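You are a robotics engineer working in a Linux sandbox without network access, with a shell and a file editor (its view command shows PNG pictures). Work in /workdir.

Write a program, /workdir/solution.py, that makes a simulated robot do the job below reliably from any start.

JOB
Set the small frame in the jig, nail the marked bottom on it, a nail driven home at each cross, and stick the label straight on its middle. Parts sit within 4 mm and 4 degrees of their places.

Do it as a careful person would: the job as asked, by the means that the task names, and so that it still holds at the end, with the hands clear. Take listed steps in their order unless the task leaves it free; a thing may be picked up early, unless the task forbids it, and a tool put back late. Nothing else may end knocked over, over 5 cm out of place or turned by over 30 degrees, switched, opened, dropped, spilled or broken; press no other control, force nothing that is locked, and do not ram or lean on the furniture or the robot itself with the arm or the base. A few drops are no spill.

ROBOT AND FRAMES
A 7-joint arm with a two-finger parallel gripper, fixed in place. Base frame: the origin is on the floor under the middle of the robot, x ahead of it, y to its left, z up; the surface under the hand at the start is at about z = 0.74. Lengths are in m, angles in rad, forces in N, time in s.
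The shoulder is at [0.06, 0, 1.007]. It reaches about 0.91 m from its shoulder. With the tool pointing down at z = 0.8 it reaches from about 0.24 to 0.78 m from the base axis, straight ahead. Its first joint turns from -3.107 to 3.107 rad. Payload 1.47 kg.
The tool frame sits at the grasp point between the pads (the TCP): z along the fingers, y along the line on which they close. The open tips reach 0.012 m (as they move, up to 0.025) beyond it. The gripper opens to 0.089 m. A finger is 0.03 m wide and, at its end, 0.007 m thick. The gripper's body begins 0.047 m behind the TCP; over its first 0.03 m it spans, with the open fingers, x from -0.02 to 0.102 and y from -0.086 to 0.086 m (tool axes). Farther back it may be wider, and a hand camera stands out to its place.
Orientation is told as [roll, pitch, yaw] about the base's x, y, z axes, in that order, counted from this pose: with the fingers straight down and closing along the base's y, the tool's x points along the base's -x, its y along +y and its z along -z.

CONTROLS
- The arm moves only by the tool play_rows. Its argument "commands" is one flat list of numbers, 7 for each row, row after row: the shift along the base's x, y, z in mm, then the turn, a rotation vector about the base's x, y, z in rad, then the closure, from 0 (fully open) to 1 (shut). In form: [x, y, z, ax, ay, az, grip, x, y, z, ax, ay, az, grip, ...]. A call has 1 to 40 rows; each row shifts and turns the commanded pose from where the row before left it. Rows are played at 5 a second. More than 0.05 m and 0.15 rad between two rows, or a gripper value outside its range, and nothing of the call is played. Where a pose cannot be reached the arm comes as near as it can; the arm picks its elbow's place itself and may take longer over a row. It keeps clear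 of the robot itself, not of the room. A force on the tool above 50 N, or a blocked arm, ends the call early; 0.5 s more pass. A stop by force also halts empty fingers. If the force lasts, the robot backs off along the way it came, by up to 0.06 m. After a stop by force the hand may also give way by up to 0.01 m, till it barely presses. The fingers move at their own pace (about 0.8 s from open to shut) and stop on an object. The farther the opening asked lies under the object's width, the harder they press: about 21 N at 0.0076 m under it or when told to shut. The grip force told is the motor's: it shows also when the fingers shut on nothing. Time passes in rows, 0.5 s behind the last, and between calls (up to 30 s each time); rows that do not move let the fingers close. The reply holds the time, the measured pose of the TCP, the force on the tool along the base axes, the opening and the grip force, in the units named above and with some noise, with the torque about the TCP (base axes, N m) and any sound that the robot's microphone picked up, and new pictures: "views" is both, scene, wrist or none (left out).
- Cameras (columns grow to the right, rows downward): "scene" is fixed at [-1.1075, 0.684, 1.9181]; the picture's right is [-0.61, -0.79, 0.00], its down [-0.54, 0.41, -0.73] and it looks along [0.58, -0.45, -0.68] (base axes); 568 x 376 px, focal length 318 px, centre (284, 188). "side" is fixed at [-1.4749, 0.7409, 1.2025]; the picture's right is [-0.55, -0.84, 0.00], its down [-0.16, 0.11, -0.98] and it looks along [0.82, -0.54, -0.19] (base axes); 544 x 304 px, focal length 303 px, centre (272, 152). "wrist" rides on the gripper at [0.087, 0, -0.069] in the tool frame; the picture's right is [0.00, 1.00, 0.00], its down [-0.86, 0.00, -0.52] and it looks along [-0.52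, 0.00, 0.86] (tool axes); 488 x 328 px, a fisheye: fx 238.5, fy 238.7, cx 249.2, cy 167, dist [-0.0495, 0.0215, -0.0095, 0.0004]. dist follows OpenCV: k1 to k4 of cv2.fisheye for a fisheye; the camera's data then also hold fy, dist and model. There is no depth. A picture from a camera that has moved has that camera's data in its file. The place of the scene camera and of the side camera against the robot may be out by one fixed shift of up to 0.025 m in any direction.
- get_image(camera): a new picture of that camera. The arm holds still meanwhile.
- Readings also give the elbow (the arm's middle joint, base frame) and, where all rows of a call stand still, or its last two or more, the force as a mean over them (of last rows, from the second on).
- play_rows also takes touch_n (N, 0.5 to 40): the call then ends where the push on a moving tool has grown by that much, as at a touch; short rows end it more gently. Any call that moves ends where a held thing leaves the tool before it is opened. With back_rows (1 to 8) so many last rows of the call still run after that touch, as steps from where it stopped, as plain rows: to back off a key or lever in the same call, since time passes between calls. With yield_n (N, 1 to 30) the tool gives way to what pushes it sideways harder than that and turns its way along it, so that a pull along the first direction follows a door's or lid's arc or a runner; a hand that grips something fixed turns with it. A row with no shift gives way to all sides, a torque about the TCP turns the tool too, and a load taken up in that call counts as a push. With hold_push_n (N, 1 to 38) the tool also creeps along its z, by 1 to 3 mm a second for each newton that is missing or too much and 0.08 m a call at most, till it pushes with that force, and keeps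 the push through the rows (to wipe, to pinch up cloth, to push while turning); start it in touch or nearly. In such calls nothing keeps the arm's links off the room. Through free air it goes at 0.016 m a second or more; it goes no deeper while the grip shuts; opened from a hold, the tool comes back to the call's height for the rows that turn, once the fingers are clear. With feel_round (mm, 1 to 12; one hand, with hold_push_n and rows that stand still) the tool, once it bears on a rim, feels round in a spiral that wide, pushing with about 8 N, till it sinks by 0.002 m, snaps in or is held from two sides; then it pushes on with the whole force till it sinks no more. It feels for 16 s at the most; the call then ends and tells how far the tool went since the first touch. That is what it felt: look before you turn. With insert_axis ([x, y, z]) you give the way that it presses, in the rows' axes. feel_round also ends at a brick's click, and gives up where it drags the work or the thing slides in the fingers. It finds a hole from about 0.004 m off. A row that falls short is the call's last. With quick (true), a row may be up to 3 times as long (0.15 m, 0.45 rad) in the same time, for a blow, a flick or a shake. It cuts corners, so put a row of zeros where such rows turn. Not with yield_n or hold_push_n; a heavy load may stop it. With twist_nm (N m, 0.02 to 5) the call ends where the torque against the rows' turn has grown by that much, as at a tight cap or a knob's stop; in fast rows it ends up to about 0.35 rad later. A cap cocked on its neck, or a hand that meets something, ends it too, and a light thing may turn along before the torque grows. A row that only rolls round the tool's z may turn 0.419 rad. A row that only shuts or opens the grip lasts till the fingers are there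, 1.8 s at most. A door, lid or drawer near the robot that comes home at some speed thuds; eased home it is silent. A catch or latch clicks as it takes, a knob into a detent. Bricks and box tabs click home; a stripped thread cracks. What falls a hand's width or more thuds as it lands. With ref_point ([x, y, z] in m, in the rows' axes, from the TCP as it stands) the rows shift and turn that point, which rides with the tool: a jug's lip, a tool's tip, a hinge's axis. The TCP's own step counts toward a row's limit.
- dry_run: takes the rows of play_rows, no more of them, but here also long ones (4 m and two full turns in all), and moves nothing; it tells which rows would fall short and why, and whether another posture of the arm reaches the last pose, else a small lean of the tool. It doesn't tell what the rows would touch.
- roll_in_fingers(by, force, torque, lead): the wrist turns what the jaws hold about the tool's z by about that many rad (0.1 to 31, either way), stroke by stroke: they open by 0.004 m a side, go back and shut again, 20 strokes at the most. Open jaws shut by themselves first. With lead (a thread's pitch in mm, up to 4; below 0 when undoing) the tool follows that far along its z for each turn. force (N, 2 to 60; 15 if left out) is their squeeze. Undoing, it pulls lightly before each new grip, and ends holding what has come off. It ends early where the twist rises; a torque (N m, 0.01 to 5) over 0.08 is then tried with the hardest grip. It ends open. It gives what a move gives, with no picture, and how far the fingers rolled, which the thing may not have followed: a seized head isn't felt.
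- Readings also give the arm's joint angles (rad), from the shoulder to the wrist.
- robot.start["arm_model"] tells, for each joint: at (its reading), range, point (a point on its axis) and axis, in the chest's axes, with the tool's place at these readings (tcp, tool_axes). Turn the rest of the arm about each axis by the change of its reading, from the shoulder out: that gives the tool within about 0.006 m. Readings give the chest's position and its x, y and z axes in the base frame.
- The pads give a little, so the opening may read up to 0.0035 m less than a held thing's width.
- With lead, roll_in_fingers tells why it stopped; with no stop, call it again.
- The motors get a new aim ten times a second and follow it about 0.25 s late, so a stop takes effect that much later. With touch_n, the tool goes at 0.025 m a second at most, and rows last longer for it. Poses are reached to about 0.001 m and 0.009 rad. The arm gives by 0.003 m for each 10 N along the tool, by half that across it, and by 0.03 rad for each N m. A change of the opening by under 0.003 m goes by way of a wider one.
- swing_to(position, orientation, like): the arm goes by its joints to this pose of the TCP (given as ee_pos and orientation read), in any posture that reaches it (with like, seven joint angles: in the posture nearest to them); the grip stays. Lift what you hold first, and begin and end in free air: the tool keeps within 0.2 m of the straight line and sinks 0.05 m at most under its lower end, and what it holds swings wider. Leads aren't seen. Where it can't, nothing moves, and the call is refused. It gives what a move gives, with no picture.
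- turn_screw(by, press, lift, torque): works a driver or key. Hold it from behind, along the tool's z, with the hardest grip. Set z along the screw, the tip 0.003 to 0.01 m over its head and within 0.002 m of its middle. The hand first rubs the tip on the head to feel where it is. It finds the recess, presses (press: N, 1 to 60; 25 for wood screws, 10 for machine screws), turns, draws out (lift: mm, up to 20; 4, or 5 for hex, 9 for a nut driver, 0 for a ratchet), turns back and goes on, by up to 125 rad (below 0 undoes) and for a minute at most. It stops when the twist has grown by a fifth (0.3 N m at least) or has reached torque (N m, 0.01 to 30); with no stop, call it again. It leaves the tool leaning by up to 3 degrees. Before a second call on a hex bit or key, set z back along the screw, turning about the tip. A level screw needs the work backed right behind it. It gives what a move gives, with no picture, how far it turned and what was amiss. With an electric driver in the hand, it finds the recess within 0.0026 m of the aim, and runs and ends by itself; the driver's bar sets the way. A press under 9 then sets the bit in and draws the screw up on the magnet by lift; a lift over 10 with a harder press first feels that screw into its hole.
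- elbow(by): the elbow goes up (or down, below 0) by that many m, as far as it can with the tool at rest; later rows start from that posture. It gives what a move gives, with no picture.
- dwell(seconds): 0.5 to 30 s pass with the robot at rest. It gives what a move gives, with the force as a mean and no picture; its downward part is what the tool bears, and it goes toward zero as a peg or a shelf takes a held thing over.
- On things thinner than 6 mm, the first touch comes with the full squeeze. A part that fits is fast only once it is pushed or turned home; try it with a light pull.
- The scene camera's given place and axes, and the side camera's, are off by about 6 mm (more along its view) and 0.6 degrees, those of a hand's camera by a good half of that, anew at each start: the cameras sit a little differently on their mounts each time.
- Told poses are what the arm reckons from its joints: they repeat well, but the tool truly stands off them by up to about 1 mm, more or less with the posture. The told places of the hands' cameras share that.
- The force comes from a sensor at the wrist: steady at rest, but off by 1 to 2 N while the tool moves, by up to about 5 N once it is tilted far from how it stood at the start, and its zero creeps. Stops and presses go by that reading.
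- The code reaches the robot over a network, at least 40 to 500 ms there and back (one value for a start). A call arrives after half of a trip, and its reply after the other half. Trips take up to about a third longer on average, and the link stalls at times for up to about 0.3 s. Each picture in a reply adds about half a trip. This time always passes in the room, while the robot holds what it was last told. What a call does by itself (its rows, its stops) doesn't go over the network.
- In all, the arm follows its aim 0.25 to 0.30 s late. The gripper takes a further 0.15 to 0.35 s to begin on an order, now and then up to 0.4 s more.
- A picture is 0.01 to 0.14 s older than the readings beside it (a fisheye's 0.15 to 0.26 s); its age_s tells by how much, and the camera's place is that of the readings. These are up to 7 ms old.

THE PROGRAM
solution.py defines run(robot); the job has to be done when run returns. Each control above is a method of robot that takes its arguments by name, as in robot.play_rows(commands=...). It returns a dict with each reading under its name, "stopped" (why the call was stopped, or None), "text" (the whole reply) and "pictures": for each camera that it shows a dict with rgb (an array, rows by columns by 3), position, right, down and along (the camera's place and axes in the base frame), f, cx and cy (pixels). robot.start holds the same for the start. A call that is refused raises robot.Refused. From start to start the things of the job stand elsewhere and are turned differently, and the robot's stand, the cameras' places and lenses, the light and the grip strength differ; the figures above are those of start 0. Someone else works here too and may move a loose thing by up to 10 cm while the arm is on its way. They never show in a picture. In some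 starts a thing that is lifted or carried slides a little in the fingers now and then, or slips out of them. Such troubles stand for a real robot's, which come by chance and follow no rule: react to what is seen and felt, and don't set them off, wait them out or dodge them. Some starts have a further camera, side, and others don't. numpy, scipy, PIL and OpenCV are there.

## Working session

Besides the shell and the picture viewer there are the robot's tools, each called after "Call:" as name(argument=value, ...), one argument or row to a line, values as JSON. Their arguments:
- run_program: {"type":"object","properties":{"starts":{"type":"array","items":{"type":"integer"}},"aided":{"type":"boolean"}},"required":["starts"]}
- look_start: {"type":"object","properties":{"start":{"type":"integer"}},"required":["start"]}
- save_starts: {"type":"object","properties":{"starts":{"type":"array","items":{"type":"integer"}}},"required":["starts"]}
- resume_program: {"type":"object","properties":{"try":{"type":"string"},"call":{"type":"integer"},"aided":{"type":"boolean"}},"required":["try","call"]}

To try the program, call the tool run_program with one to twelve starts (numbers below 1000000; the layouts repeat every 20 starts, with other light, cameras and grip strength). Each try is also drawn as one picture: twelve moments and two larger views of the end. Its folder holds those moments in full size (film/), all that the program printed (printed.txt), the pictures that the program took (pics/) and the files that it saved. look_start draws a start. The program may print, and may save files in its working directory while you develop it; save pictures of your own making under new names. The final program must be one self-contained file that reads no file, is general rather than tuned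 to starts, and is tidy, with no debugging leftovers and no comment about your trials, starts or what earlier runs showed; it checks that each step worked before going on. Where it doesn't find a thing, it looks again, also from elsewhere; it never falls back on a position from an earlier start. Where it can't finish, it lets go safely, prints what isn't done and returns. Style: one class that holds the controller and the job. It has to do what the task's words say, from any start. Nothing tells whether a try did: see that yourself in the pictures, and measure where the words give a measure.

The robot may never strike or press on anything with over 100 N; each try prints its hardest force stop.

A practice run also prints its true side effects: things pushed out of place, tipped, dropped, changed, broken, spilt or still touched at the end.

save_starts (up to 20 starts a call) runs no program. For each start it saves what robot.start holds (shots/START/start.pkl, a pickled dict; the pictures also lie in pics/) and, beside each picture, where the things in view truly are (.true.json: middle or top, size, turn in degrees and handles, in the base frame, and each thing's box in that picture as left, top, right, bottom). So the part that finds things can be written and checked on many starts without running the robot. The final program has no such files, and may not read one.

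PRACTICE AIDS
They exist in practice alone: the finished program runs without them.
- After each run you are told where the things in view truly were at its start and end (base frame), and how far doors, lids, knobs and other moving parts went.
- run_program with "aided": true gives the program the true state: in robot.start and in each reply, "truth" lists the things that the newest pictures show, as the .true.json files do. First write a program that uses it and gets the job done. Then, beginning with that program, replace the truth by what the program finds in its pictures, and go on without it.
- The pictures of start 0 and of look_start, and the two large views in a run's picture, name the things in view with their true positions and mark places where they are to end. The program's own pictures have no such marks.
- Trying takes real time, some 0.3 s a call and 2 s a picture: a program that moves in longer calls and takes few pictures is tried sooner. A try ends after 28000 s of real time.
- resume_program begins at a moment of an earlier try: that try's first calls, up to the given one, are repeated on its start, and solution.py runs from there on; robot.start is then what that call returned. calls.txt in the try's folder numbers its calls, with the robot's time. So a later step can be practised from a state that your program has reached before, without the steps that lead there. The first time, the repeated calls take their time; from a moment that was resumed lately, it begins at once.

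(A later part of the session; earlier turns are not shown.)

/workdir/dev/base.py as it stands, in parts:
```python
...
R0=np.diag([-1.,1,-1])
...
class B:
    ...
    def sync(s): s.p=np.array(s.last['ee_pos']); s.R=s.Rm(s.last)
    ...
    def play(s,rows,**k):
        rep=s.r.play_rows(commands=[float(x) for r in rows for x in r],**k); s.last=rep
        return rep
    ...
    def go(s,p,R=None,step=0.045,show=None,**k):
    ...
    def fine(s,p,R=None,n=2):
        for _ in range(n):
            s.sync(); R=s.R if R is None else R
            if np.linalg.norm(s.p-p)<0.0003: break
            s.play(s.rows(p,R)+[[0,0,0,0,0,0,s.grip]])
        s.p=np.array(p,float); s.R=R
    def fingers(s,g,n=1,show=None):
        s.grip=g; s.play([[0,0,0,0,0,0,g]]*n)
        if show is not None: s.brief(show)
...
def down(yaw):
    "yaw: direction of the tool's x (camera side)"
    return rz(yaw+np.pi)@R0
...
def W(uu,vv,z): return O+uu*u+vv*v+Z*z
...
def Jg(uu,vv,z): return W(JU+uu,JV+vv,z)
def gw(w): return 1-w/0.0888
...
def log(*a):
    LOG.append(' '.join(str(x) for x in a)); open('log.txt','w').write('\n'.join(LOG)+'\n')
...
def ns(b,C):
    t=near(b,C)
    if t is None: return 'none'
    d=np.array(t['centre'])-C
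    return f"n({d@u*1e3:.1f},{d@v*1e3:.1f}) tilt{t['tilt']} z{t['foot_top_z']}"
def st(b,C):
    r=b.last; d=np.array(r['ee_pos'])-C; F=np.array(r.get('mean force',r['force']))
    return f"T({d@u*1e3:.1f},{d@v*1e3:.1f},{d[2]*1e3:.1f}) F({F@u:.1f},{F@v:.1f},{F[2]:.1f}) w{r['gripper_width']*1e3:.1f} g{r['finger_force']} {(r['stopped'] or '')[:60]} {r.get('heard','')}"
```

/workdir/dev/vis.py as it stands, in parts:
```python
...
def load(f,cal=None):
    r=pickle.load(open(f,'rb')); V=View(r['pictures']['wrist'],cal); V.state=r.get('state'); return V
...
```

```bash
cd /workdir; cat dev/base.py; cat dev/logs.sh; ls runs
```

```text
import numpy as np, cv2, pickle
from scipy.spatial.transform import Rotation as Rot
np.set_printoptions(precision=4,suppress=True,linewidth=160)
R0=np.diag([-1.,1,-1])
def rz(a): return Rot.from_euler('z',a).as_matrix()
def ry(a): return Rot.from_euler('y',a).as_matrix()
def rx(a): return Rot.from_euler('x',a).as_matrix()
class Arm:
    def __init__(s,start):
        m=start['arm_model']; s.at=np.array(m['at']); s.rng=np.array(m['range'])
        s.pt=np.array(m['point'])+[0,0,1.007]; s.ax=np.array(m['axis']); s.ax/=np.linalg.norm(s.ax,axis=1)[:,None]
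        s.tcp=np.array(m['tcp'])+[0,0,1.007]; s.Rt=np.array(m['tool_axes']).T
    def fk(s,q):
        R=np.eye(3); t=np.zeros(3); pts=[];axs=[]
        for i in range(7):
            pts.append(R@s.pt[i]+t); axs.append(R@s.ax[i])
            Ri=Rot.from_rotvec(s.ax[i]*(q[i]-s.at[i])).as_matrix()
            t=t+R@(s.pt[i]-Ri@s.pt[i]); R=R@Ri
        return R@s.tcp+t,R@s.Rt,np.array(pts),np.array(axs)
    def ik(s,p,R,q0,qp=None,it=60,w=None):
        q=np.array(q0,float)
        for k in range(it):
            pp,RR,pts,axs=s.fk(q)
            e=np.r_[p-pp,0.3*Rot.from_matrix(R@RR.T).as_rotvec()]
            J=np.vstack([np.cross(axs,pp-pts).T,0.3*axs.T])
            Ji=J.T@np.linalg.inv(J@J.T+1e-4*np.eye(6))
            dq=Ji@e
            if qp is not None and k<it-10: dq+=0.3*(np.eye(7)-Ji@J)@((qp-q)*(1 if w is None else w))
            n=np.abs(dq).max(); dq*=min(1,0.3/max(n,1e-9))
            q=np.clip(q+dq,s.rng[:,0],s.rng[:,1])
        return q,np.linalg.norm(e)
class B:
    def __init__(s,robot,start0=None):
        s.r=robot; s.last=robot.start; s.grip=0.0
        if 'ee_pos' not in s.last: s.last=robot.dwell(seconds=0.5)
        s.sync(); s.n=0
        if 'arm_model' in robot.start: s.arm=Arm(robot.start)
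    def sync(s): s.p=np.array(s.last['ee_pos']); s.R=s.Rm(s.last)
    def Rm(s,rep): return Rot.from_euler('xyz',rep['orientation']).as_matrix()@R0
    def rows(s,p,R,step=0.045,ang=0.14,grip=None,p0=None,Rs=None):
        p0=s.p if p0 is None else p0; Rs=s.R if Rs is None else Rs
        d=np.array(p)-p0; rv=Rot.from_matrix(R@Rs.T).as_rotvec()
        n=max(1,int(np.ceil(max(np.linalg.norm(d)/step,np.linalg.norm(rv)/ang))))
        return [[*(d/n*1000),*(rv/n),s.grip if grip is None else grip]]*n
    def play(s,rows,**k):
        rep=s.r.play_rows(commands=[float(x) for r in rows for x in r],**k); s.last=rep
        return rep
    def brief(s,tag=''):
        r=s.last; d=np.array(r['ee_pos'])-O; Fo=np.array(r.get('mean force',r['force'])); M=np.array(r['moment'])
        extra={k:v for k,v in r.items() if k not in('time_s','ee_pos','orientation','force','moment','gripper_width','finger_force','joint angles','stopped','text','truth','pictures','elbow','chest position','chest axes','mean force','arm_model','stops so far') and not k.startswith(('joints allow','stopped in'))}
        print(f"{tag} t{r['time_s']} J({(d@u-JU)*1e3:.1f},{(d@v-JV)*1e3:.1f},{d[2]*1e3:.1f}) F({Fo@u:.1f},{Fo@v:.1f},{Fo[2]:.1f}) M({M@u:.2f},{M@v:.2f},{M[2]:.2f}) w{r['gripper_width']*1e3:.1f} g{r['finger_force']}",(r['stopped'] or '')[:70],extra or '')
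    def go(s,p,R=None,step=0.045,show=None,**k):
        R=s.R if R is None else R
        rows=s.rows(p,R,step)
        while len(rows)>40:
            s.play(rows[:40]); rows=rows[40:]
        rep=s.play(rows,**k)
        s.p=np.array(p,float); s.R=R
        if rep['stopped'] or np.linalg.norm(s.p-rep['ee_pos'])>0.01: s.sync(); s.brief(f'STOP {show}')
        elif show is not None: s.brief(show)
        return rep
    def fine(s,p,R=None,n=2):
        for _ in range(n):
            s.sync(); R=s.R if R is None else R
            if np.linalg.norm(s.p-p)<0.0003: break
            s.play(s.rows(p,R)+[[0,0,0,0,0,0,s.grip]])
        s.p=np.array(p,float); s.R=R
    def fingers(s,g,n=1,show=None):
        s.grip=g; s.play([[0,0,0,0,0,0,g]]*n)
        if show is not None: s.brief(show)
    def swing(s,p,R,like):
        s.last=s.r.swing_to(position=[float(x) for x in p],orientation=[float(x) for x in Rot.from_matrix(R@R0.T).as_euler('xyz')],like=[float(x) for x in like]); s.p=np.array(p,float); s.R=R
    def natural(s,p,R):
        az=np.arctan2(p[1],p[0]-0.06); x=R[:,0]
        q7=(az-np.arctan2(x[1],x[0])+np.pi)%(2*np.pi)-np.pi
        q0=np.array([az,0.2,0,1.7,0,1.2,q7]); q,e=s.arm.ik(np.array(p),R,q0,q0,w=np.array([1,0,1,0,0,0,0]))
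        return q
    def pic(s,name,cam='wrist'):
        rep=s.r.get_image(camera=cam); rep=dict(rep); rep['state']={k:v for k,v in s.last.items() if k!='pictures'}
        pickle.dump(rep,open(f'{name}.pkl','wb'))
        return rep
    def truth(s,name=None):
        for t in s.last.get('truth',[]):
            if name is None or name in t['name']:
                d=np.array(t['centre'])-O
                print(f"      {t['name']} J({(d@u-JU)*1e3:.1f},{(d@v-JV)*1e3:.1f},{d[2]*1e3:.0f}) yaw {t['yaw']} tilt {t['tilt']} z {t['foot_top_z']} size {t['size']}",{k:x for k,x in t.items() if k not in('name','centre','yaw','tilt','foot_top_z','size')} or '')
def side(yaw,tilt,up=1):
    z=np.array([np.cos(yaw)*np.cos(tilt),np.sin(yaw)*np.cos(tilt),-np.sin(tilt)]); x=up*np.array([-np.sin(yaw),np.cos(yaw),0]); return np.array([x,np.cross(z,x),z]).T
def down(yaw):
    "yaw: direction of the tool's x (camera side)"
    return rz(yaw+np.pi)@R0
Z=np.array([0,0,1.])
a=np.radians(-45); u=rz(a)[:,0]; v=rz(a)[:,1]; O=np.array([0.154,0.748,0])
def W(uu,vv,z): return O+uu*u+vv*v+Z*z
JU,JV=0.2995,-0.0603
def Jg(uu,vv,z): return W(JU+uu,JV+vv,z)
def gw(w): return 1-w/0.0888
def rot(ax,ang): return Rot.from_rotvec(np.array(ax)*ang).as_matrix()
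def nail(b):
    for t in b.last.get('truth',[]):
        d=np.array(t['centre'])-O
        if 'nail' in t['name'] and abs(t['centre'][2]-0.774)>0.002: print(f"        nail J({(d@u-JU)*1e3:.1f},{(d@v-JV)*1e3:.1f},{d[2]*1e3:.0f}) tilt {t['tilt']} z {t['foot_top_z']}")

def things(b,names,near=None):
    for t in b.last.get('truth',[]):
        d=np.array(t['centre'])-O
        if any(n in t['name'] for n in names) and (near is None or np.linalg.norm((np.array(t['centre'])-near)[:2])<0.035): print(f"        {t['name']} J({(d@u-JU)*1e3:.1f},{(d@v-JV)*1e3:.1f},{d[2]*1e3:.0f}) yaw {t['yaw']} tilt {t['tilt']} z {t['foot_top_z']}")
def nz(b,C):
    for t in b.last.get('truth',[]):
        if 'nail' in t['name'] and np.linalg.norm((np.array(t['centre'])-C)[:2])<0.035: return t['foot_top_z'][0]
    return 1
LOG=[]
def log(*a):
    LOG.append(' '.join(str(x) for x in a)); open('log.txt','w').write('\n'.join(LOG)+'\n')
def near(b,C,name='nail'):
    for t in b.last.get('truth',[]):
        if name in t['name'] and np.linalg.norm((np.array(t['centre'])-C)[:2])<0.02: return t
def ns(b,C):
    t=near(b,C)
    if t is None: return 'none'
    d=np.array(t['centre'])-C
    return f"n({d@u*1e3:.1f},{d@v*1e3:.1f}) tilt{t['tilt']} z{t['foot_top_z']}"
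def st(b,C):
    r=b.last; d=np.array(r['ee_pos'])-C; F=np.array(r.get('mean force',r['force']))
    return f"T({d@u*1e3:.1f},{d@v*1e3:.1f},{d[2]*1e3:.1f}) F({F@u:.1f},{F@v:.1f},{F[2]:.1f}) w{r['gripper_width']*1e3:.1f} g{r['finger_force']} {(r['stopped'] or '')[:60]} {r.get('heard','')}"
for D in $(ls -d /workdir/runs/* | tail -$1); do echo "=== $(basename $D)"; cat $D/log.txt; done
002_start0
003_start0
004_start0
005_start0
006_start0
007_start0
008_start0
009_start0
010_start0
011_start0
012_start0
013_start0
014_start0
015_start0
016_start0
017_start0
018_start0
019_start0
020_start0
021_start100
021_start120
021_start20
021_start40
021_start60
021_start80
022_start0
022_start100
022_start20
```

```bash
cd /workdir; python3 - <<'E'
import json,glob
f=sorted(glob.glob('shots/0/**/*.true.json',recursive=True))
print(f)
print(open(f[0]).read()[:3500])
E
sed -n '/^def run/,$p' solution.py
```

```text
['shots/0/pics/000_scene.true.json', 'shots/0/pics/000_side.true.json', 'shots/0/pics/000_wrist.true.json']
{"time_s": 0.0, "things": [{"name": "small frame", "centre": [0.034, 0.636, 0.763], "size": [0.211, 0.122, 0.046], "yaw": -62.0, "tilt": 0, "foot_top_z": [0.74, 0.786], "box": [105, 208, 162, 256]}, {"name": "marked bottom", "centre": [0.154, 0.748, 0.788], "size": [0.21, 0.121, 0.006], "yaw": -45.0, "tilt": 0, "foot_top_z": [0.785, 0.791], "box": [72, 205, 123, 243]}, {"name": "paper label", "centre": [0.655, 0.373, 0.816], "size": [0.07, 0.06, 0.0], "yaw": -27.0, "tilt": 0, "foot_top_z": [0.815, 0.816], "box": [134, 136, 146, 143]}, {"name": "peen hammer", "centre": [0.436, 0.17, 0.788], "size": [0.219, 0.023, 0.095], "yaw": -45.0, "tilt": 0, "foot_top_z": [0.74, 0.836], "box": [180, 137, 197, 166]}, {"name": "label feeder", "centre": [0.679, 0.42, 0.777], "size":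 [0.12, 0.118, 0.075], "yaw": -27.0, "tilt": 0, "foot_top_z": [0.74, 0.815], "box": [119, 134, 144, 157]}]}
def run(robot):
    b=B(robot); b.brief=lambda *a:None
    R=down(a+np.pi/2); p=W(0.5,-0.085,0.9)
    b.swing(p,R,b.natural(p,R))
    L=0.003
    for (i,j,rows) in [(0,1,[117]),(1,1,[140,140]),(0,-1,[147]),(1,-1,[100,100]),(-1,-1,[70,140]),(-1,1,[140,70])]:
        off=-R[:,2]*(0.0232-L); d=0.016
        N=W(0.5448+0.042*i,-0.0853+0.02*j,0.7866)+off
        b.grip=gw(0.012)
        b.go(N+Z*0.06,R); b.go(N-R[:,2]*0.01,R); b.fine(N,R)
        b.fingers(1,3)
        b.go(b.p+Z*0.015,step=0.01); b.go(N+Z*0.06)
        C=W(0.035*j,0.04*i,0.791+0.0256)+off
        b.go(C+Z*0.06); b.go(C+Z*0.04,views='wrist')
        if b.last['gripper_width']<0.001: log('lost'); continue
        b.go(C+Z*(sum(rows)/1000-d)); b.fine(b.p.copy())
        b.play([[0,0,-x,0,0,0,1] for x in rows]+[[0,0,0,0,0,0,1]]*2,quick=True); s=st(b,C)+ns(b,C)
        b.sync(); b.fingers(gw(0.012),2);  b.sync(); b.go(b.p+Z*0.04); log(rows,s,'|',ns(b,C))
```

```bash
cd /workdir; cat dev/base.py > solution.py; cat >> solution.py <<'E'

def run(robot):
    b=B(robot); b.brief=lambda *a:None
    R=down(a+np.pi/2)
    b.go(b.p+Z*0.08)
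    p=W(0.45,-0.085,0.9)
    m=pickle.load(open('/workdir/shots/0/start.pkl','rb')) if False else None
    b.last=robot.swing_to(position=[float(x) for x in p],orientation=[float(x) for x in Rot.from_matrix(R@R0.T).as_euler('xyz')],like=[0.5,0.3,0,1.6,0,1.2,-0.2]); b.p=p;b.R=R
    for (i,j,L) in [(0,1,0.013),(1,1,0.010)]:
        off=-R[:,2]*(0.0232-L)
        N=W(0.5448+0.042*i,-0.0853+0.02*j,0.7866)+off
        b.grip=gw(0.012)
        b.go(N+Z*0.06,R); b.go(N-R[:,2]*0.02,R); b.fine(N,R)
        b.fingers(1,3); log('grip',st(b,N))
        b.go(b.p+Z*0.015,step=0.01); b.go(N+Z*0.07)
        C=Jg(0.082*i,0.0023+0.0545*j,0.804+0.0256)+off
        b.go(C+Z*0.03); b.go(C+Z*0.004,views='wrist'); b.fine(C+Z*0.002)
        for k in range(40):
            b.play([[0,0,-0.7,0,0,0,1]]+[[0,0,0,0,0,0,1]]*2); log(k,st(b,C),ns(b,C))
            if b.last['stopped'] or b.last['ee_pos'][2]<0.804+0.0232+0.0015: break
        b.sync(); b.fingers(gw(0.012),2);  b.sync(); b.go(b.p+Z*0.04); log('rel',ns(b,C))
E
```

```text
(no output)
```

Call:
resume_program(
  try="006_start0",
  call=55,
  aided=true,
)

```text
start 0: the program ran to its end; ended at 226 s after 91 calls; force stops 0; side effects: none; picture: runs/023_start0/film.png
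truly, at the start (base frame, m): small frame middle [0.034, 0.636, 0.763], turned -62.0 degrees; marked bottom middle [0.154, 0.748, 0.788], turned -45.0 degrees; paper label middle [0.655, 0.373, 0.816], turned -27.0 degrees; peen hammer middle [0.436, 0.17, 0.788], turned -45.0 degrees; label feeder middle [0.679, 0.42, 0.777], turned -27.0 degrees
truly, at the end (base frame, m): small frame middle [0.325, 0.494, 0.775], turned -45.0 degrees; marked bottom middle [0.325, 0.493, 0.801], turned -45.0 degrees; wire nail middle [0.365, 0.535, 0.816], turned -45.0 degrees; wire nail middle [0.432, 0.487, 0.804], turned -46.0 degrees; paper label middle [0.655, 0.373, 0.816], turned -27.0 degrees; peen hammer middle [0.436, 0.17, 0.788], turned -45.0 degrees; label feeder middle [0.679, 0.42, 0.777], turned -27.0 degrees; leaflet middle [0.48, 0.782, 0.873], turned -48.0 degrees
```

```bash
cd /workdir; bash dev/logs.sh 1
```

```text
=== 023_start0
grip T(0.2,-0.6,-0.9) F(-0.1,0.1,-0.0) w3.2 g18.3  
0 T(0.3,-0.3,1.5) F(-0.1,-0.0,0.1) w3.2 g17.9   n(0.3,0.7) tilt2 z[0.806, 0.832]
1 T(0.3,-0.3,0.2) F(-0.1,0.1,0.1) w3.2 g18.3   n(0.3,0.7) tilt2 z[0.805, 0.831]
2 T(0.1,-0.2,-0.8) F(-0.1,0.1,0.0) w3.2 g18.3   n(0.3,0.7) tilt2 z[0.804, 0.83]
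3 T(0.0,-0.2,-0.7) F(-0.1,0.1,-0.0) w3.2 g17.8   n(0.3,0.7) tilt2 z[0.804, 0.831]
4 T(-0.0,0.0,-1.2) F(-0.1,-0.0,1.8) w3.2 g18.0   n(-0.4,1.4) tilt2 z[0.804, 0.83]
5 T(-0.1,0.1,-1.2) F(0.1,-0.8,3.7) w3.2 g18.1   n(-0.4,1.4) tilt2 z[0.804, 0.83]
6 T(-0.3,0.7,-1.0) F(0.0,-0.2,4.7) w3.2 g18.0   n(-0.4,1.4) tilt1 z[0.804, 0.83]
7 T(-0.3,0.7,-1.1) F(0.1,-0.3,5.6) w3.2 g17.5   n(-0.4,1.4) tilt1 z[0.804, 0.83]
8 T(-0.4,0.7,-1.1) F(0.1,-0.4,5.8) w3.2 g17.8   n(-0.4,1.4) tilt1 z[0.804, 0.83]
9 T(-0.5,0.9,-1.2) F(0.3,-0.9,7.2) w3.2 g18.3   n(-0.4,1.4) tilt1 z[0.804, 0.83]
10 T(-0.6,1.6,-1.5) F(0.4,-0.6,8.2) w3.2 g17.7   n(-0.4,1.4) tilt1 z[0.804, 0.83]
11 T(-0.6,1.6,-1.5) F(0.4,-0.5,8.2) w3.2 g18.3   n(-0.4,1.4) tilt1 z[0.804, 0.83]
12 T(-0.6,1.9,-1.6) F(0.3,-0.0,9.3) w3.2 g17.3   n(-1.1,2.1) tilt2 z[0.804, 0.83]
13 T(-0.6,1.9,-1.6) F(0.2,0.0,9.3) w3.2 g17.8   n(-1.1,2.1) tilt2 z[0.804, 0.83]
14 T(-0.6,2.0,-2.0) F(0.3,0.1,9.9) w3.2 g17.8   n(-1.1,2.1) tilt2 z[0.804, 0.83]
15 T(-0.7,2.4,-3.1) F(0.1,0.5,9.8) w3.2 g18.2   n(-1.1,2.1) tilt3 z[0.804, 0.83]
16 T(-0.7,2.3,-3.1) F(0.0,0.6,9.7) w3.2 g18.5   n(-1.1,2.1) tilt3 z[0.804, 0.83]
17 T(-0.5,2.6,-4.0) F(0.3,0.0,10.2) w3.2 g18.1   n(-0.4,2.8) tilt4 z[0.804, 0.83]
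18 T(-0.6,2.3,-4.7) F(-0.0,0.7,9.8) w3.2 g17.8   n(-1.1,2.1) tilt4 z[0.804, 0.83]
19 T(-0.5,2.1,-5.2) F(0.0,0.6,9.9) w3.2 g17.8   n(-1.1,2.1) tilt3 z[0.804, 0.83]
20 T(-0.6,2.4,-6.4) F(0.1,0.9,9.7) w3.2 g17.8   n(-0.4,2.8) tilt5 z[0.804, 0.83]
21 T(-0.6,2.4,-6.9) F(0.1,0.8,10.0) w3.2 g18.1   n(-1.1,2.1) tilt5 z[0.804, 0.83]
22 T(-0.6,2.7,-7.3) F(0.2,0.7,10.2) w3.2 g17.9   n(-1.1,2.1) tilt5 z[0.804, 0.83]
23 T(-0.6,2.7,-7.5) F(0.2,0.7,10.3) w3.2 g18.2   n(-1.1,2.1) tilt5 z[0.803, 0.83]
24 T(-0.4,2.8,-8.4) F(0.1,0.9,10.5) w3.2 g17.7   n(-0.4,2.8) tilt6 z[0.803, 0.83]
25 T(-0.7,2.9,-9.6) F(-0.0,1.0,10.1) w3.2 g17.7   n(-0.4,2.8) tilt7 z[0.802, 0.829]
26 T(-0.7,2.9,-9.8) F(0.0,0.7,10.2) w3.2 g17.4   n(-1.1,2.1) tilt7 z[0.802, 0.829]
27 T(-0.7,2.9,-11.4) F(-0.1,1.5,9.4) w2.7 g17.8   n(-0.4,2.8) tilt8 z[0.802, 0.829]
rel n(1.0,2.8) tilt7 z[0.803, 0.829]
grip T(-0.3,0.0,-0.1) F(-0.2,-0.0,-0.1) w3.2 g17.5  
0 T(-0.4,0.3,1.4) F(-0.1,-0.1,0.0) w3.2 g17.6   n(-0.4,-0.0) tilt3 z[0.807, 0.833]
1 T(-0.5,0.4,0.5) F(-0.2,-0.1,-0.0) w3.2 g17.6   n(-0.4,-0.0) tilt3 z[0.806, 0.832]
2 T(-0.7,0.2,-0.5) F(-0.1,0.0,-0.2) w3.2 g17.2   n(-0.4,-0.0) tilt3 z[0.805, 0.831]
3 T(-0.7,0.2,-0.4) F(-0.1,0.0,-0.1) w3.2 g17.7   n(-0.4,-0.0) tilt3 z[0.805, 0.831]
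4 T(-0.4,0.5,-1.3) F(-0.2,-0.0,0.3) w3.2 g17.6   n(-0.4,-0.0) tilt3 z[0.804, 0.83]
5 T(-0.4,0.5,-1.4) F(-0.1,-0.5,1.8) w3.2 g17.9   n(-0.4,-0.0) tilt3 z[0.804, 0.83]
6 T(-0.4,0.6,-1.4) F(-0.0,-1.0,3.6) w3.2 g18.3   n(-0.4,-0.0) tilt3 z[0.804, 0.83]
7 T(-0.5,0.7,-1.4) F(-0.0,-0.8,3.8) w3.2 g17.7   n(-1.1,0.7) tilt3 z[0.804, 0.83]
8 T(-0.4,0.6,-1.5) F(-0.1,-0.0,4.8) w3.2 g17.7   n(-1.1,0.7) tilt3 z[0.804, 0.83]
9 T(-0.6,1.4,-1.4) F(0.0,-0.8,6.3) w3.2 g18.3   n(-0.4,1.4) tilt2 z[0.804, 0.83]
10 T(-0.7,1.5,-1.4) F(0.1,-0.7,6.3) w3.2 g18.2   n(-0.4,1.4) tilt2 z[0.804, 0.83]
11 T(-0.7,1.7,-1.5) F(0.1,-1.1,7.7) w3.2 g18.3   n(-0.4,1.4) tilt2 z[0.804, 0.83]
12 T(-0.7,1.8,-1.4) F(-0.0,-0.9,7.6) w3.2 g17.8   n(-0.4,1.4) tilt2 z[0.804, 0.83]
13 T(-0.7,1.8,-1.5) F(-0.1,-0.4,8.6) w3.2 g17.8   n(-0.4,1.4) tilt2 z[0.804, 0.83]
14 T(-0.7,1.9,-1.5) F(0.1,-0.9,9.9) w3.2 g17.4   n(-0.4,1.4) tilt2 z[0.804, 0.83]
15 T(-0.7,2.5,-2.6) F(0.1,-0.3,9.9) w3.2 g18.0   n(-0.4,1.4) tilt1 z[0.804, 0.83]
16 T(-0.7,2.5,-2.6) F(0.0,-0.1,9.8) w3.2 g17.6   n(-0.4,1.4) tilt1 z[0.804, 0.83]
17 T(-0.6,3.0,-3.6) F(0.1,0.0,9.7) w3.2 g18.0   n(-1.1,2.1) tilt2 z[0.804, 0.83]
18 T(-0.7,2.5,-4.3) F(-0.0,0.2,9.7) w3.2 g18.1   n(-1.1,2.1) tilt2 z[0.804, 0.83]
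19 T(-0.5,2.5,-5.1) F(-0.1,-0.0,9.7) w3.2 g17.8   n(-0.4,1.4) tilt1 z[0.804, 0.83]
20 T(-0.4,2.7,-6.1) F(-0.1,0.2,9.5) w3.2 g17.5   n(-0.4,1.4) tilt2 z[0.804, 0.83]
21 T(-0.4,2.7,-6.1) F(-0.2,0.4,9.2) w3.2 g17.9   n(-0.4,1.4) tilt1 z[0.804, 0.83]
22 T(-0.4,3.4,-6.6) F(-0.0,0.1,9.8) w3.2 g18.2   n(-1.1,2.1) tilt3 z[0.804, 0.83]
23 T(-0.4,3.2,-6.7) F(-0.2,0.4,10.6) w3.2 g18.1   n(-1.1,2.1) tilt3 z[0.804, 0.83]
24 T(-0.4,2.7,-8.1) F(-0.2,0.4,10.0) w3.2 g17.9   n(-0.4,1.4) tilt2 z[0.802, 0.829]
25 T(-0.3,2.3,-9.5) F(-0.2,0.3,9.3) w3.2 g18.1   n(-0.4,1.4) tilt1 z[0.804, 0.83]
26 T(-0.2,2.5,-9.6) F(-0.0,-0.3,9.5) w3.2 g18.0   n(-0.4,1.4) tilt2 z[0.804, 0.83]
27 T(-0.4,3.1,-10.3) F(-0.1,0.1,9.6) w3.2 g17.7   n(-1.1,2.1) tilt3 z[0.804, 0.83]
28 T(-0.2,2.8,-10.9) F(-0.2,0.4,9.7) w3.2 g17.9   n(-0.4,1.4) tilt3 z[0.804, 0.83]
29 T(-0.2,2.4,-11.3) F(-0.3,0.2,9.7) w3.2 g18.3   n(-0.4,1.4) tilt2 z[0.804, 0.83]
30 T(-0.1,2.8,-12.5) F(-0.1,0.4,9.7) w2.7 g17.8   n(-0.4,1.4) tilt4 z[0.804, 0.83]
31 T(-0.0,2.7,-12.9) F(-0.1,0.3,9.8) w2.7 g17.5   n(-0.4,1.4) tilt4 z[0.804, 0.83]
32 T(0.1,2.9,-13.4) F(-0.1,0.4,9.8) w2.7 g17.4   n(-0.4,1.4) tilt4 z[0.804, 0.83]
33 T(0.2,2.8,-13.7) F(-0.1,0.5,10.1) w2.7 g17.3   n(-0.4,1.4) tilt4 z[0.804, 0.83]
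34 T(-0.1,3.1,-14.2) F(-0.1,0.3,10.9) w2.7 g18.0   n(0.3,2.1) tilt4 z[0.804, 0.83]
rel n(-0.4,15.5) tilt95 z[0.801, 0.807]
```

```bash
cd /workdir; ls runs/021_start20; sed -n '/^def run/,$p' runs/021_start20/solution.py 2>/dev/null; for s in 20 40 100; do echo == $s; cat runs/021_start$s/log.txt 2>/dev/null || cat runs/021_start$s/printed.txt; done | cut -c1-170 | head -90
```

```text
calls.txt
film
film.png
pics
printed.txt
solution.py
def run(robot):
    b=B(robot)
    R=down(a+np.pi/2); p=W(0.5,-0.085,0.9)
    b.swing(p,R,b.natural(p,R))
    k=0; L=0.004
    for (i,j) in [(0,1)]:
        off=-R[:,2]*(0.0232-L)
        N=W(0.5448+0.042*i,-0.0853+0.02*j,0.7866)+off; k+=1
        b.grip=gw(0.012)
        b.go(N+Z*0.06,R); b.go(N-R[:,2]*0.01,R); b.fine(N,R)
        b.fingers(1,3,'shut')
        b.go(b.p+Z*0.015,step=0.01); b.go(N+Z*0.06)
        if b.last['gripper_width']<0.001: continue
        C=W(0.035,-0.045,0.791+0.0256)+off
        b.go(C+Z*0.05); b.go(C+Z*0.005,views='wrist'); things(b,['nail'],C)
        b.go(C-Z*0.003,step=0.001,touch_n=1.5,show='touch'); z0=b.last['ee_pos'][2]
        b.play([[*(-v*0.4)[:2],-1.4,0,0,0,1]]*4+[[0,0,0,0,0,0,1]]*2); b.brief('load'); things(b,['nail'],C)
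        for n in range(12):
            b.play([[*(-v*(0.2 if n<3 else 0))[:2],-0.6,0,0,0,1]]*2+[[0,0,0,0,0,0,1]]*2); b.brief('push'); things(b,['nail'],C)
            if b.last['ee_pos'][2]<z0-0.005: break
        up=max(0,b.last['mean force'][2])/1.45
        b.play([[*(v*1.0)[:2],up/2,0,0,0,1]]*2+[[0,0,0,0,0,0,1]]*2); b.brief('unload'); things(b,['nail'],C)
        b.sync(); b.fingers(gw(0.012),2,'open');  b.sync(); b.go(b.p+Z*0.04);  things(b,['nail'],C)
== 20
shut t9.9 J(245.7,-5.7,805.9) F(0.4,-0.0,-0.1) M(-0.00,0.06,0.00) w3.6 g24.7  
        wire nail J(-264.1,15.0,810) yaw -45.0 tilt 2 z [0.797, 0.824]
STOP touch t20.3 J(-263.7,15.2,835.6) F(0.6,-0.1,0.2) M(0.02,0.09,0.00) w3.6 g24.8 stopped in row 8: the force on the tool changed by as much as was aske 
load t22.1 J(-264.1,14.9,835.3) F(0.2,0.2,5.8) M(0.10,0.06,0.00) w3.3 g24.8  
        wire nail J(-264.9,15.8,804) yaw -45.0 tilt 3 z [0.791, 0.817]
push t23.5 J(-264.9,14.9,835.6) F(0.2,0.7,6.9) M(0.04,0.06,0.00) w3.6 g25.1  
        wire nail J(-264.9,15.8,804) yaw -45.0 tilt 3 z [0.791, 0.817]
push t24.9 J(-265.1,14.8,835.5) F(-0.0,-0.2,9.1) M(0.04,0.05,0.00) w3.6 g25.9  
        wire nail J(-264.9,15.8,804) yaw -45.0 tilt 4 z [0.791, 0.817]
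push t26.4 J(-265.8,14.8,835.4) F(0.1,-0.3,9.6) M(0.08,0.08,-0.01) w3.6 g25.1  
        wire nail J(-264.9,15.8,804) yaw -45.0 tilt 5 z [0.79, 0.817]
push t27.7 J(-265.6,14.6,835.3) F(0.0,-0.3,10.4) M(0.08,0.06,-0.01) w3.6 g24.6  
        wire nail J(-265.6,15.0,804) yaw -45.0 tilt 6 z [0.79, 0.817]
push t29.1 J(-265.7,14.8,834.3) F(-0.2,-1.2,11.3) M(0.01,0.01,0.00) w3.6 g24.5  
        wire nail J(-264.9,15.8,803) yaw -45.0 tilt 5 z [0.789, 0.816]
push t30.6 J(-266.1,14.8,833.3) F(-0.2,-0.9,11.0) M(0.01,-0.04,0.00) w3.6 g24.7  
        wire nail J(-264.9,15.8,803) yaw -45.0 tilt 5 z [0.789, 0.816]
push t31.9 J(-265.9,14.7,833.2) F(-0.5,-0.8,11.7) M(0.04,0.01,0.00) w3.6 g24.7  
        wire nail J(-264.9,15.8,802) yaw -45.0 tilt 5 z [0.789, 0.816]
push t33.3 J(-266.1,14.6,832.9) F(0.4,-0.8,12.8) M(0.02,0.01,-0.01) w3.6 g24.5  
        wire nail J(-264.9,15.8,802) yaw -45.0 tilt 6 z [0.789, 0.815]
push t34.7 J(-266.1,14.8,832.7) F(0.4,-1.5,14.2) M(0.01,0.04,-0.01) w3.6 g24.7  
        wire nail J(-264.9,15.8,802) yaw -45.0 tilt 5 z [0.789, 0.815]
push t36.1 J(-266.3,15.1,831.3) F(1.0,-1.1,14.4) M(-0.01,-0.01,-0.01) w3.6 g24.6  
        wire nail J(-265.6,16.5,802) yaw -45.0 tilt 5 z [0.789, 0.815]
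push t37.5 J(-265.3,15.3,827.7) F(0.6,-0.9,11.2) M(0.03,0.03,0.00) w3.3 g24.7  
        wire nail J(-264.9,15.8,803) yaw -45.0 tilt 3 z [0.789, 0.816]
unload t38.9 J(-264.4,15.1,827.4) F(-0.3,0.0,3.5) M(0.06,0.06,0.00) w3.3 g24.7  
        wire nail J(-264.9,15.8,804) yaw -45.0 tilt 3 z [0.791, 0.817]
open t40.1 J(-263.6,15.1,824.2) F(0.3,-0.3,0.8) M(0.05,0.09,0.00) w11.9 g0.0  
        wire nail J(-259.2,-15.4,741) yaw -24.0 tilt 88 z [0.738, 0.744]
== 40
shut t9.6 J(245.7,-5.3,805.5) F(-0.2,-0.0,-0.3) M(0.01,-0.04,0.00) w3.1 g21.5  
        wire nail J(-263.4,15.8,810) yaw -45.0 tilt 2 z [0.796, 0.823]
STOP touch t17.7 J(-263.3,14.9,835.5) F(-0.1,-0.1,0.5) M(0.00,-0.03,0.00) w3.1 g20.8 stopped in row 8: the force on the tool changed by as much as was aske 
load t19.5 J(-264.7,14.8,835.1) F(-0.0,-0.1,5.3) M(-0.02,0.01,0.00) w3.6 g21.1  
        wire nail J(-264.1,15.0,804) yaw -45.0 tilt 5 z [0.791, 0.817]
push t20.9 J(-264.7,14.6,835.1) F(0.0,0.5,6.2) M(0.00,-0.06,0.00) w3.6 g21.4  
        wire nail J(-264.1,15.0,804) yaw -45.0 tilt 5 z [0.791, 0.817]
push t22.2 J(-264.5,14.4,835.0) F(-0.2,0.1,8.2) M(-0.01,0.04,0.00) w3.6 g20.8  
        wire nail J(-264.1,15.0,804) yaw -45.0 tilt 5 z [0.79, 0.817]
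push t23.6 J(-265.1,14.4,834.7) F(0.3,-0.4,9.4) M(-0.01,-0.02,0.00) w3.6 g20.6  
        wire nail J(-264.1,15.0,804) yaw -45.0 tilt 6 z [0.79, 0.817]
push t25.1 J(-265.1,14.4,834.4) F(0.1,-0.5,10.2) M(0.00,0.00,0.00) w3.6 g21.0  
        wire nail J(-264.1,15.0,804) yaw -45.0 tilt 6 z [0.79, 0.817]
push t26.4 J(-264.7,14.3,833.0) F(-0.0,-0.3,10.2) M(0.00,-0.01,0.00) w3.6 g20.6  
        wire nail J(-264.1,15.0,803) yaw -45.0 tilt 6 z [0.789, 0.816]
push t27.8 J(-264.8,14.4,832.8) F(-0.3,-0.4,10.5) M(-0.02,-0.05,0.00) w3.6 g19.9  
        wire nail J(-264.1,15.0,802) yaw -45.0 tilt 6 z [0.789, 0.816]
push t29.2 J(-264.9,14.5,832.5) F(0.0,-0.9,11.6) M(-0.05,-0.06,0.01) w3.6 g20.8  
        wire nail J(-264.1,15.0,802) yaw -45.0 tilt 6 z [0.789, 0.815]
push t30.6 J(-265.1,14.8,832.0) F(0.4,-0.9,12.5) M(-0.04,-0.07,0.01) w3.6 g20.6  
        wire nail J(-264.1,15.0,802) yaw -45.0 tilt 6 z [0.789, 0.815]
push t32.0 J(-263.8,14.8,826.8) F(1.1,-0.6,9.7) M(0.01,-0.08,0.00) w3.1 g21.4  
        wire nail J(-264.1,15.0,804) yaw -45.0 tilt 4 z [0.791, 0.817]
unload t33.4 J(-263.8,15.0,827.0) F(0.9,-1.1,2.9) M(-0.01,-0.02,0.00) w3.1 g20.3  
        wire nail J(-264.1,15.0,804) yaw -45.0 tilt 3 z [0.791, 0.817]
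open t34.8 J(-263.4,14.5,825.7) F(0.3,-0.2,0.7) M(-0.00,0.03,0.00) w12.0 g0.0  
== 100
shut t10.5 J(245.3,-5.0,805.6) F(-0.2,-0.4,0.2) M(0.04,-0.05,0.00) w3.6 g19.4  
        wire nail J(-263.4,15.8,812) yaw -45.0 tilt 2 z [0.799, 0.825]
touch t21.1 J(-263.7,15.5,833.6) F(-0.4,-0.0,0.0) M(0.01,-0.06,0.00) w3.2 g19.2  
load t23.0 J(-264.6,15.1,833.4) F(-0.2,0.2,5.8) M(0.01,0.03,0.00) w3.2 g19.0  
        wire nail J(-263.4,15.8,804) yaw -45.0 tilt 4 z [0.791, 0.817]
push t24.5 J(-265.3,15.1,833.3) F(-0.3,0.1,6.7) M(0.01,-0.04,0.00) w3.6 g19.3  
        wire nail J(-264.9,15.8,804) yaw -45.0 tilt 5 z [0.791, 0.817]
push t26.0 J(-265.1,15.0,833.2) F(-1.0,-0.1,8.0) M(0.05,-0.08,0.00) w3.6 g18.8  
        wire nail J(-264.1,15.0,804) yaw -45.0 tilt 5 z [0.791, 0.817]
push t27.5 J(-265.2,15.0,833.2) F(-0.8,-0.5,9.2) M(0.03,-0.03,-0.01) w3.6 g19.1  
        wire nail J(-264.1,15.0,804) yaw -45.0 tilt 5 z [0.79, 0.817]
push t29.1 J(-265.6,14.7,832.8) F(-0.6,-0.8,10.3) M(0.02,-0.11,-0.01) w3.6 g19.3  
        wire nail J(-264.1,15.0,804) yaw -45.0 tilt 5 z [0.79, 0.817]
push t30.6 J(-265.3,14.8,831.5) F(-0.3,-0.5,10.3) M(-0.01,-0.06,-0.01) w3.6 g19.1  
        wire nail J(-264.1,15.0,802) yaw -45.0 tilt 5 z [0.789, 0.816]
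push t32.1 J(-265.3,15.0,831.2) F(0.1,-0.9,11.8) M(-0.04,-0.07,-0.01) w3.6 g19.1  
        wire nail J(-264.1,16.5,802) yaw -45.0 tilt 5 z [0.789, 0.816]
push t33.6 J(-264.6,15.1,828.0) F(0.4,-0.9,10.3) M(-0.01,-0.06,-0.01) w3.2 g19.0  
        wire nail J(-263.4,15.8,804) yaw -45.0 tilt 4 z [0.79, 0.817]
unload t35.2 J(-264.4,15.4,828.2) F(-0.4,-0.8,3.0) M(0.03,-0.04,-0.01) w3.2 g18.1  
        wire nail J(-263.4,15.8,804) yaw -45.0 tilt 4 z [0.791, 0.817]
open t36.7 J(-263.6,15.2,826.2) F(-0.4,-0.3,1.0) M(0.01,-0.08,0.00) w12.1 g0.0  {'heard': 'thud'}
        wire nail J(-267.0,-13.2,741) yaw -57.0 tilt 88 z [0.738, 0.744]
```

```bash
cd /workdir; for r in runs/0{07,08,09,10,11,12,13,14,15,16,17,18,19,20}_start0; do f=$r/log.txt; [ -f $f ] || f=$r/printed.txt; echo "$r $(wc -l < $f) dips: $(grep -c -E 'z ?\[0\.80[0-3],|z ?\[0\.79[5-9], 0\.82' $f)"; done
```

```text
runs/007_start0 107 dips: 4
runs/008_start0 7 dips: 1
runs/009_start0 44 dips: 3
runs/010_start0 27 dips: 0
runs/011_start0 36 dips: 0
runs/012_start0 42 dips: 1
runs/013_start0 34 dips: 0
runs/014_start0 25 dips: 0
runs/015_start0 34 dips: 6
runs/016_start0 56 dips: 9
runs/017_start0 110 dips: 30
runs/018_start0 93 dips: 22
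runs/019_start0 128 dips: 34
runs/020_start0 99 dips: 13
```

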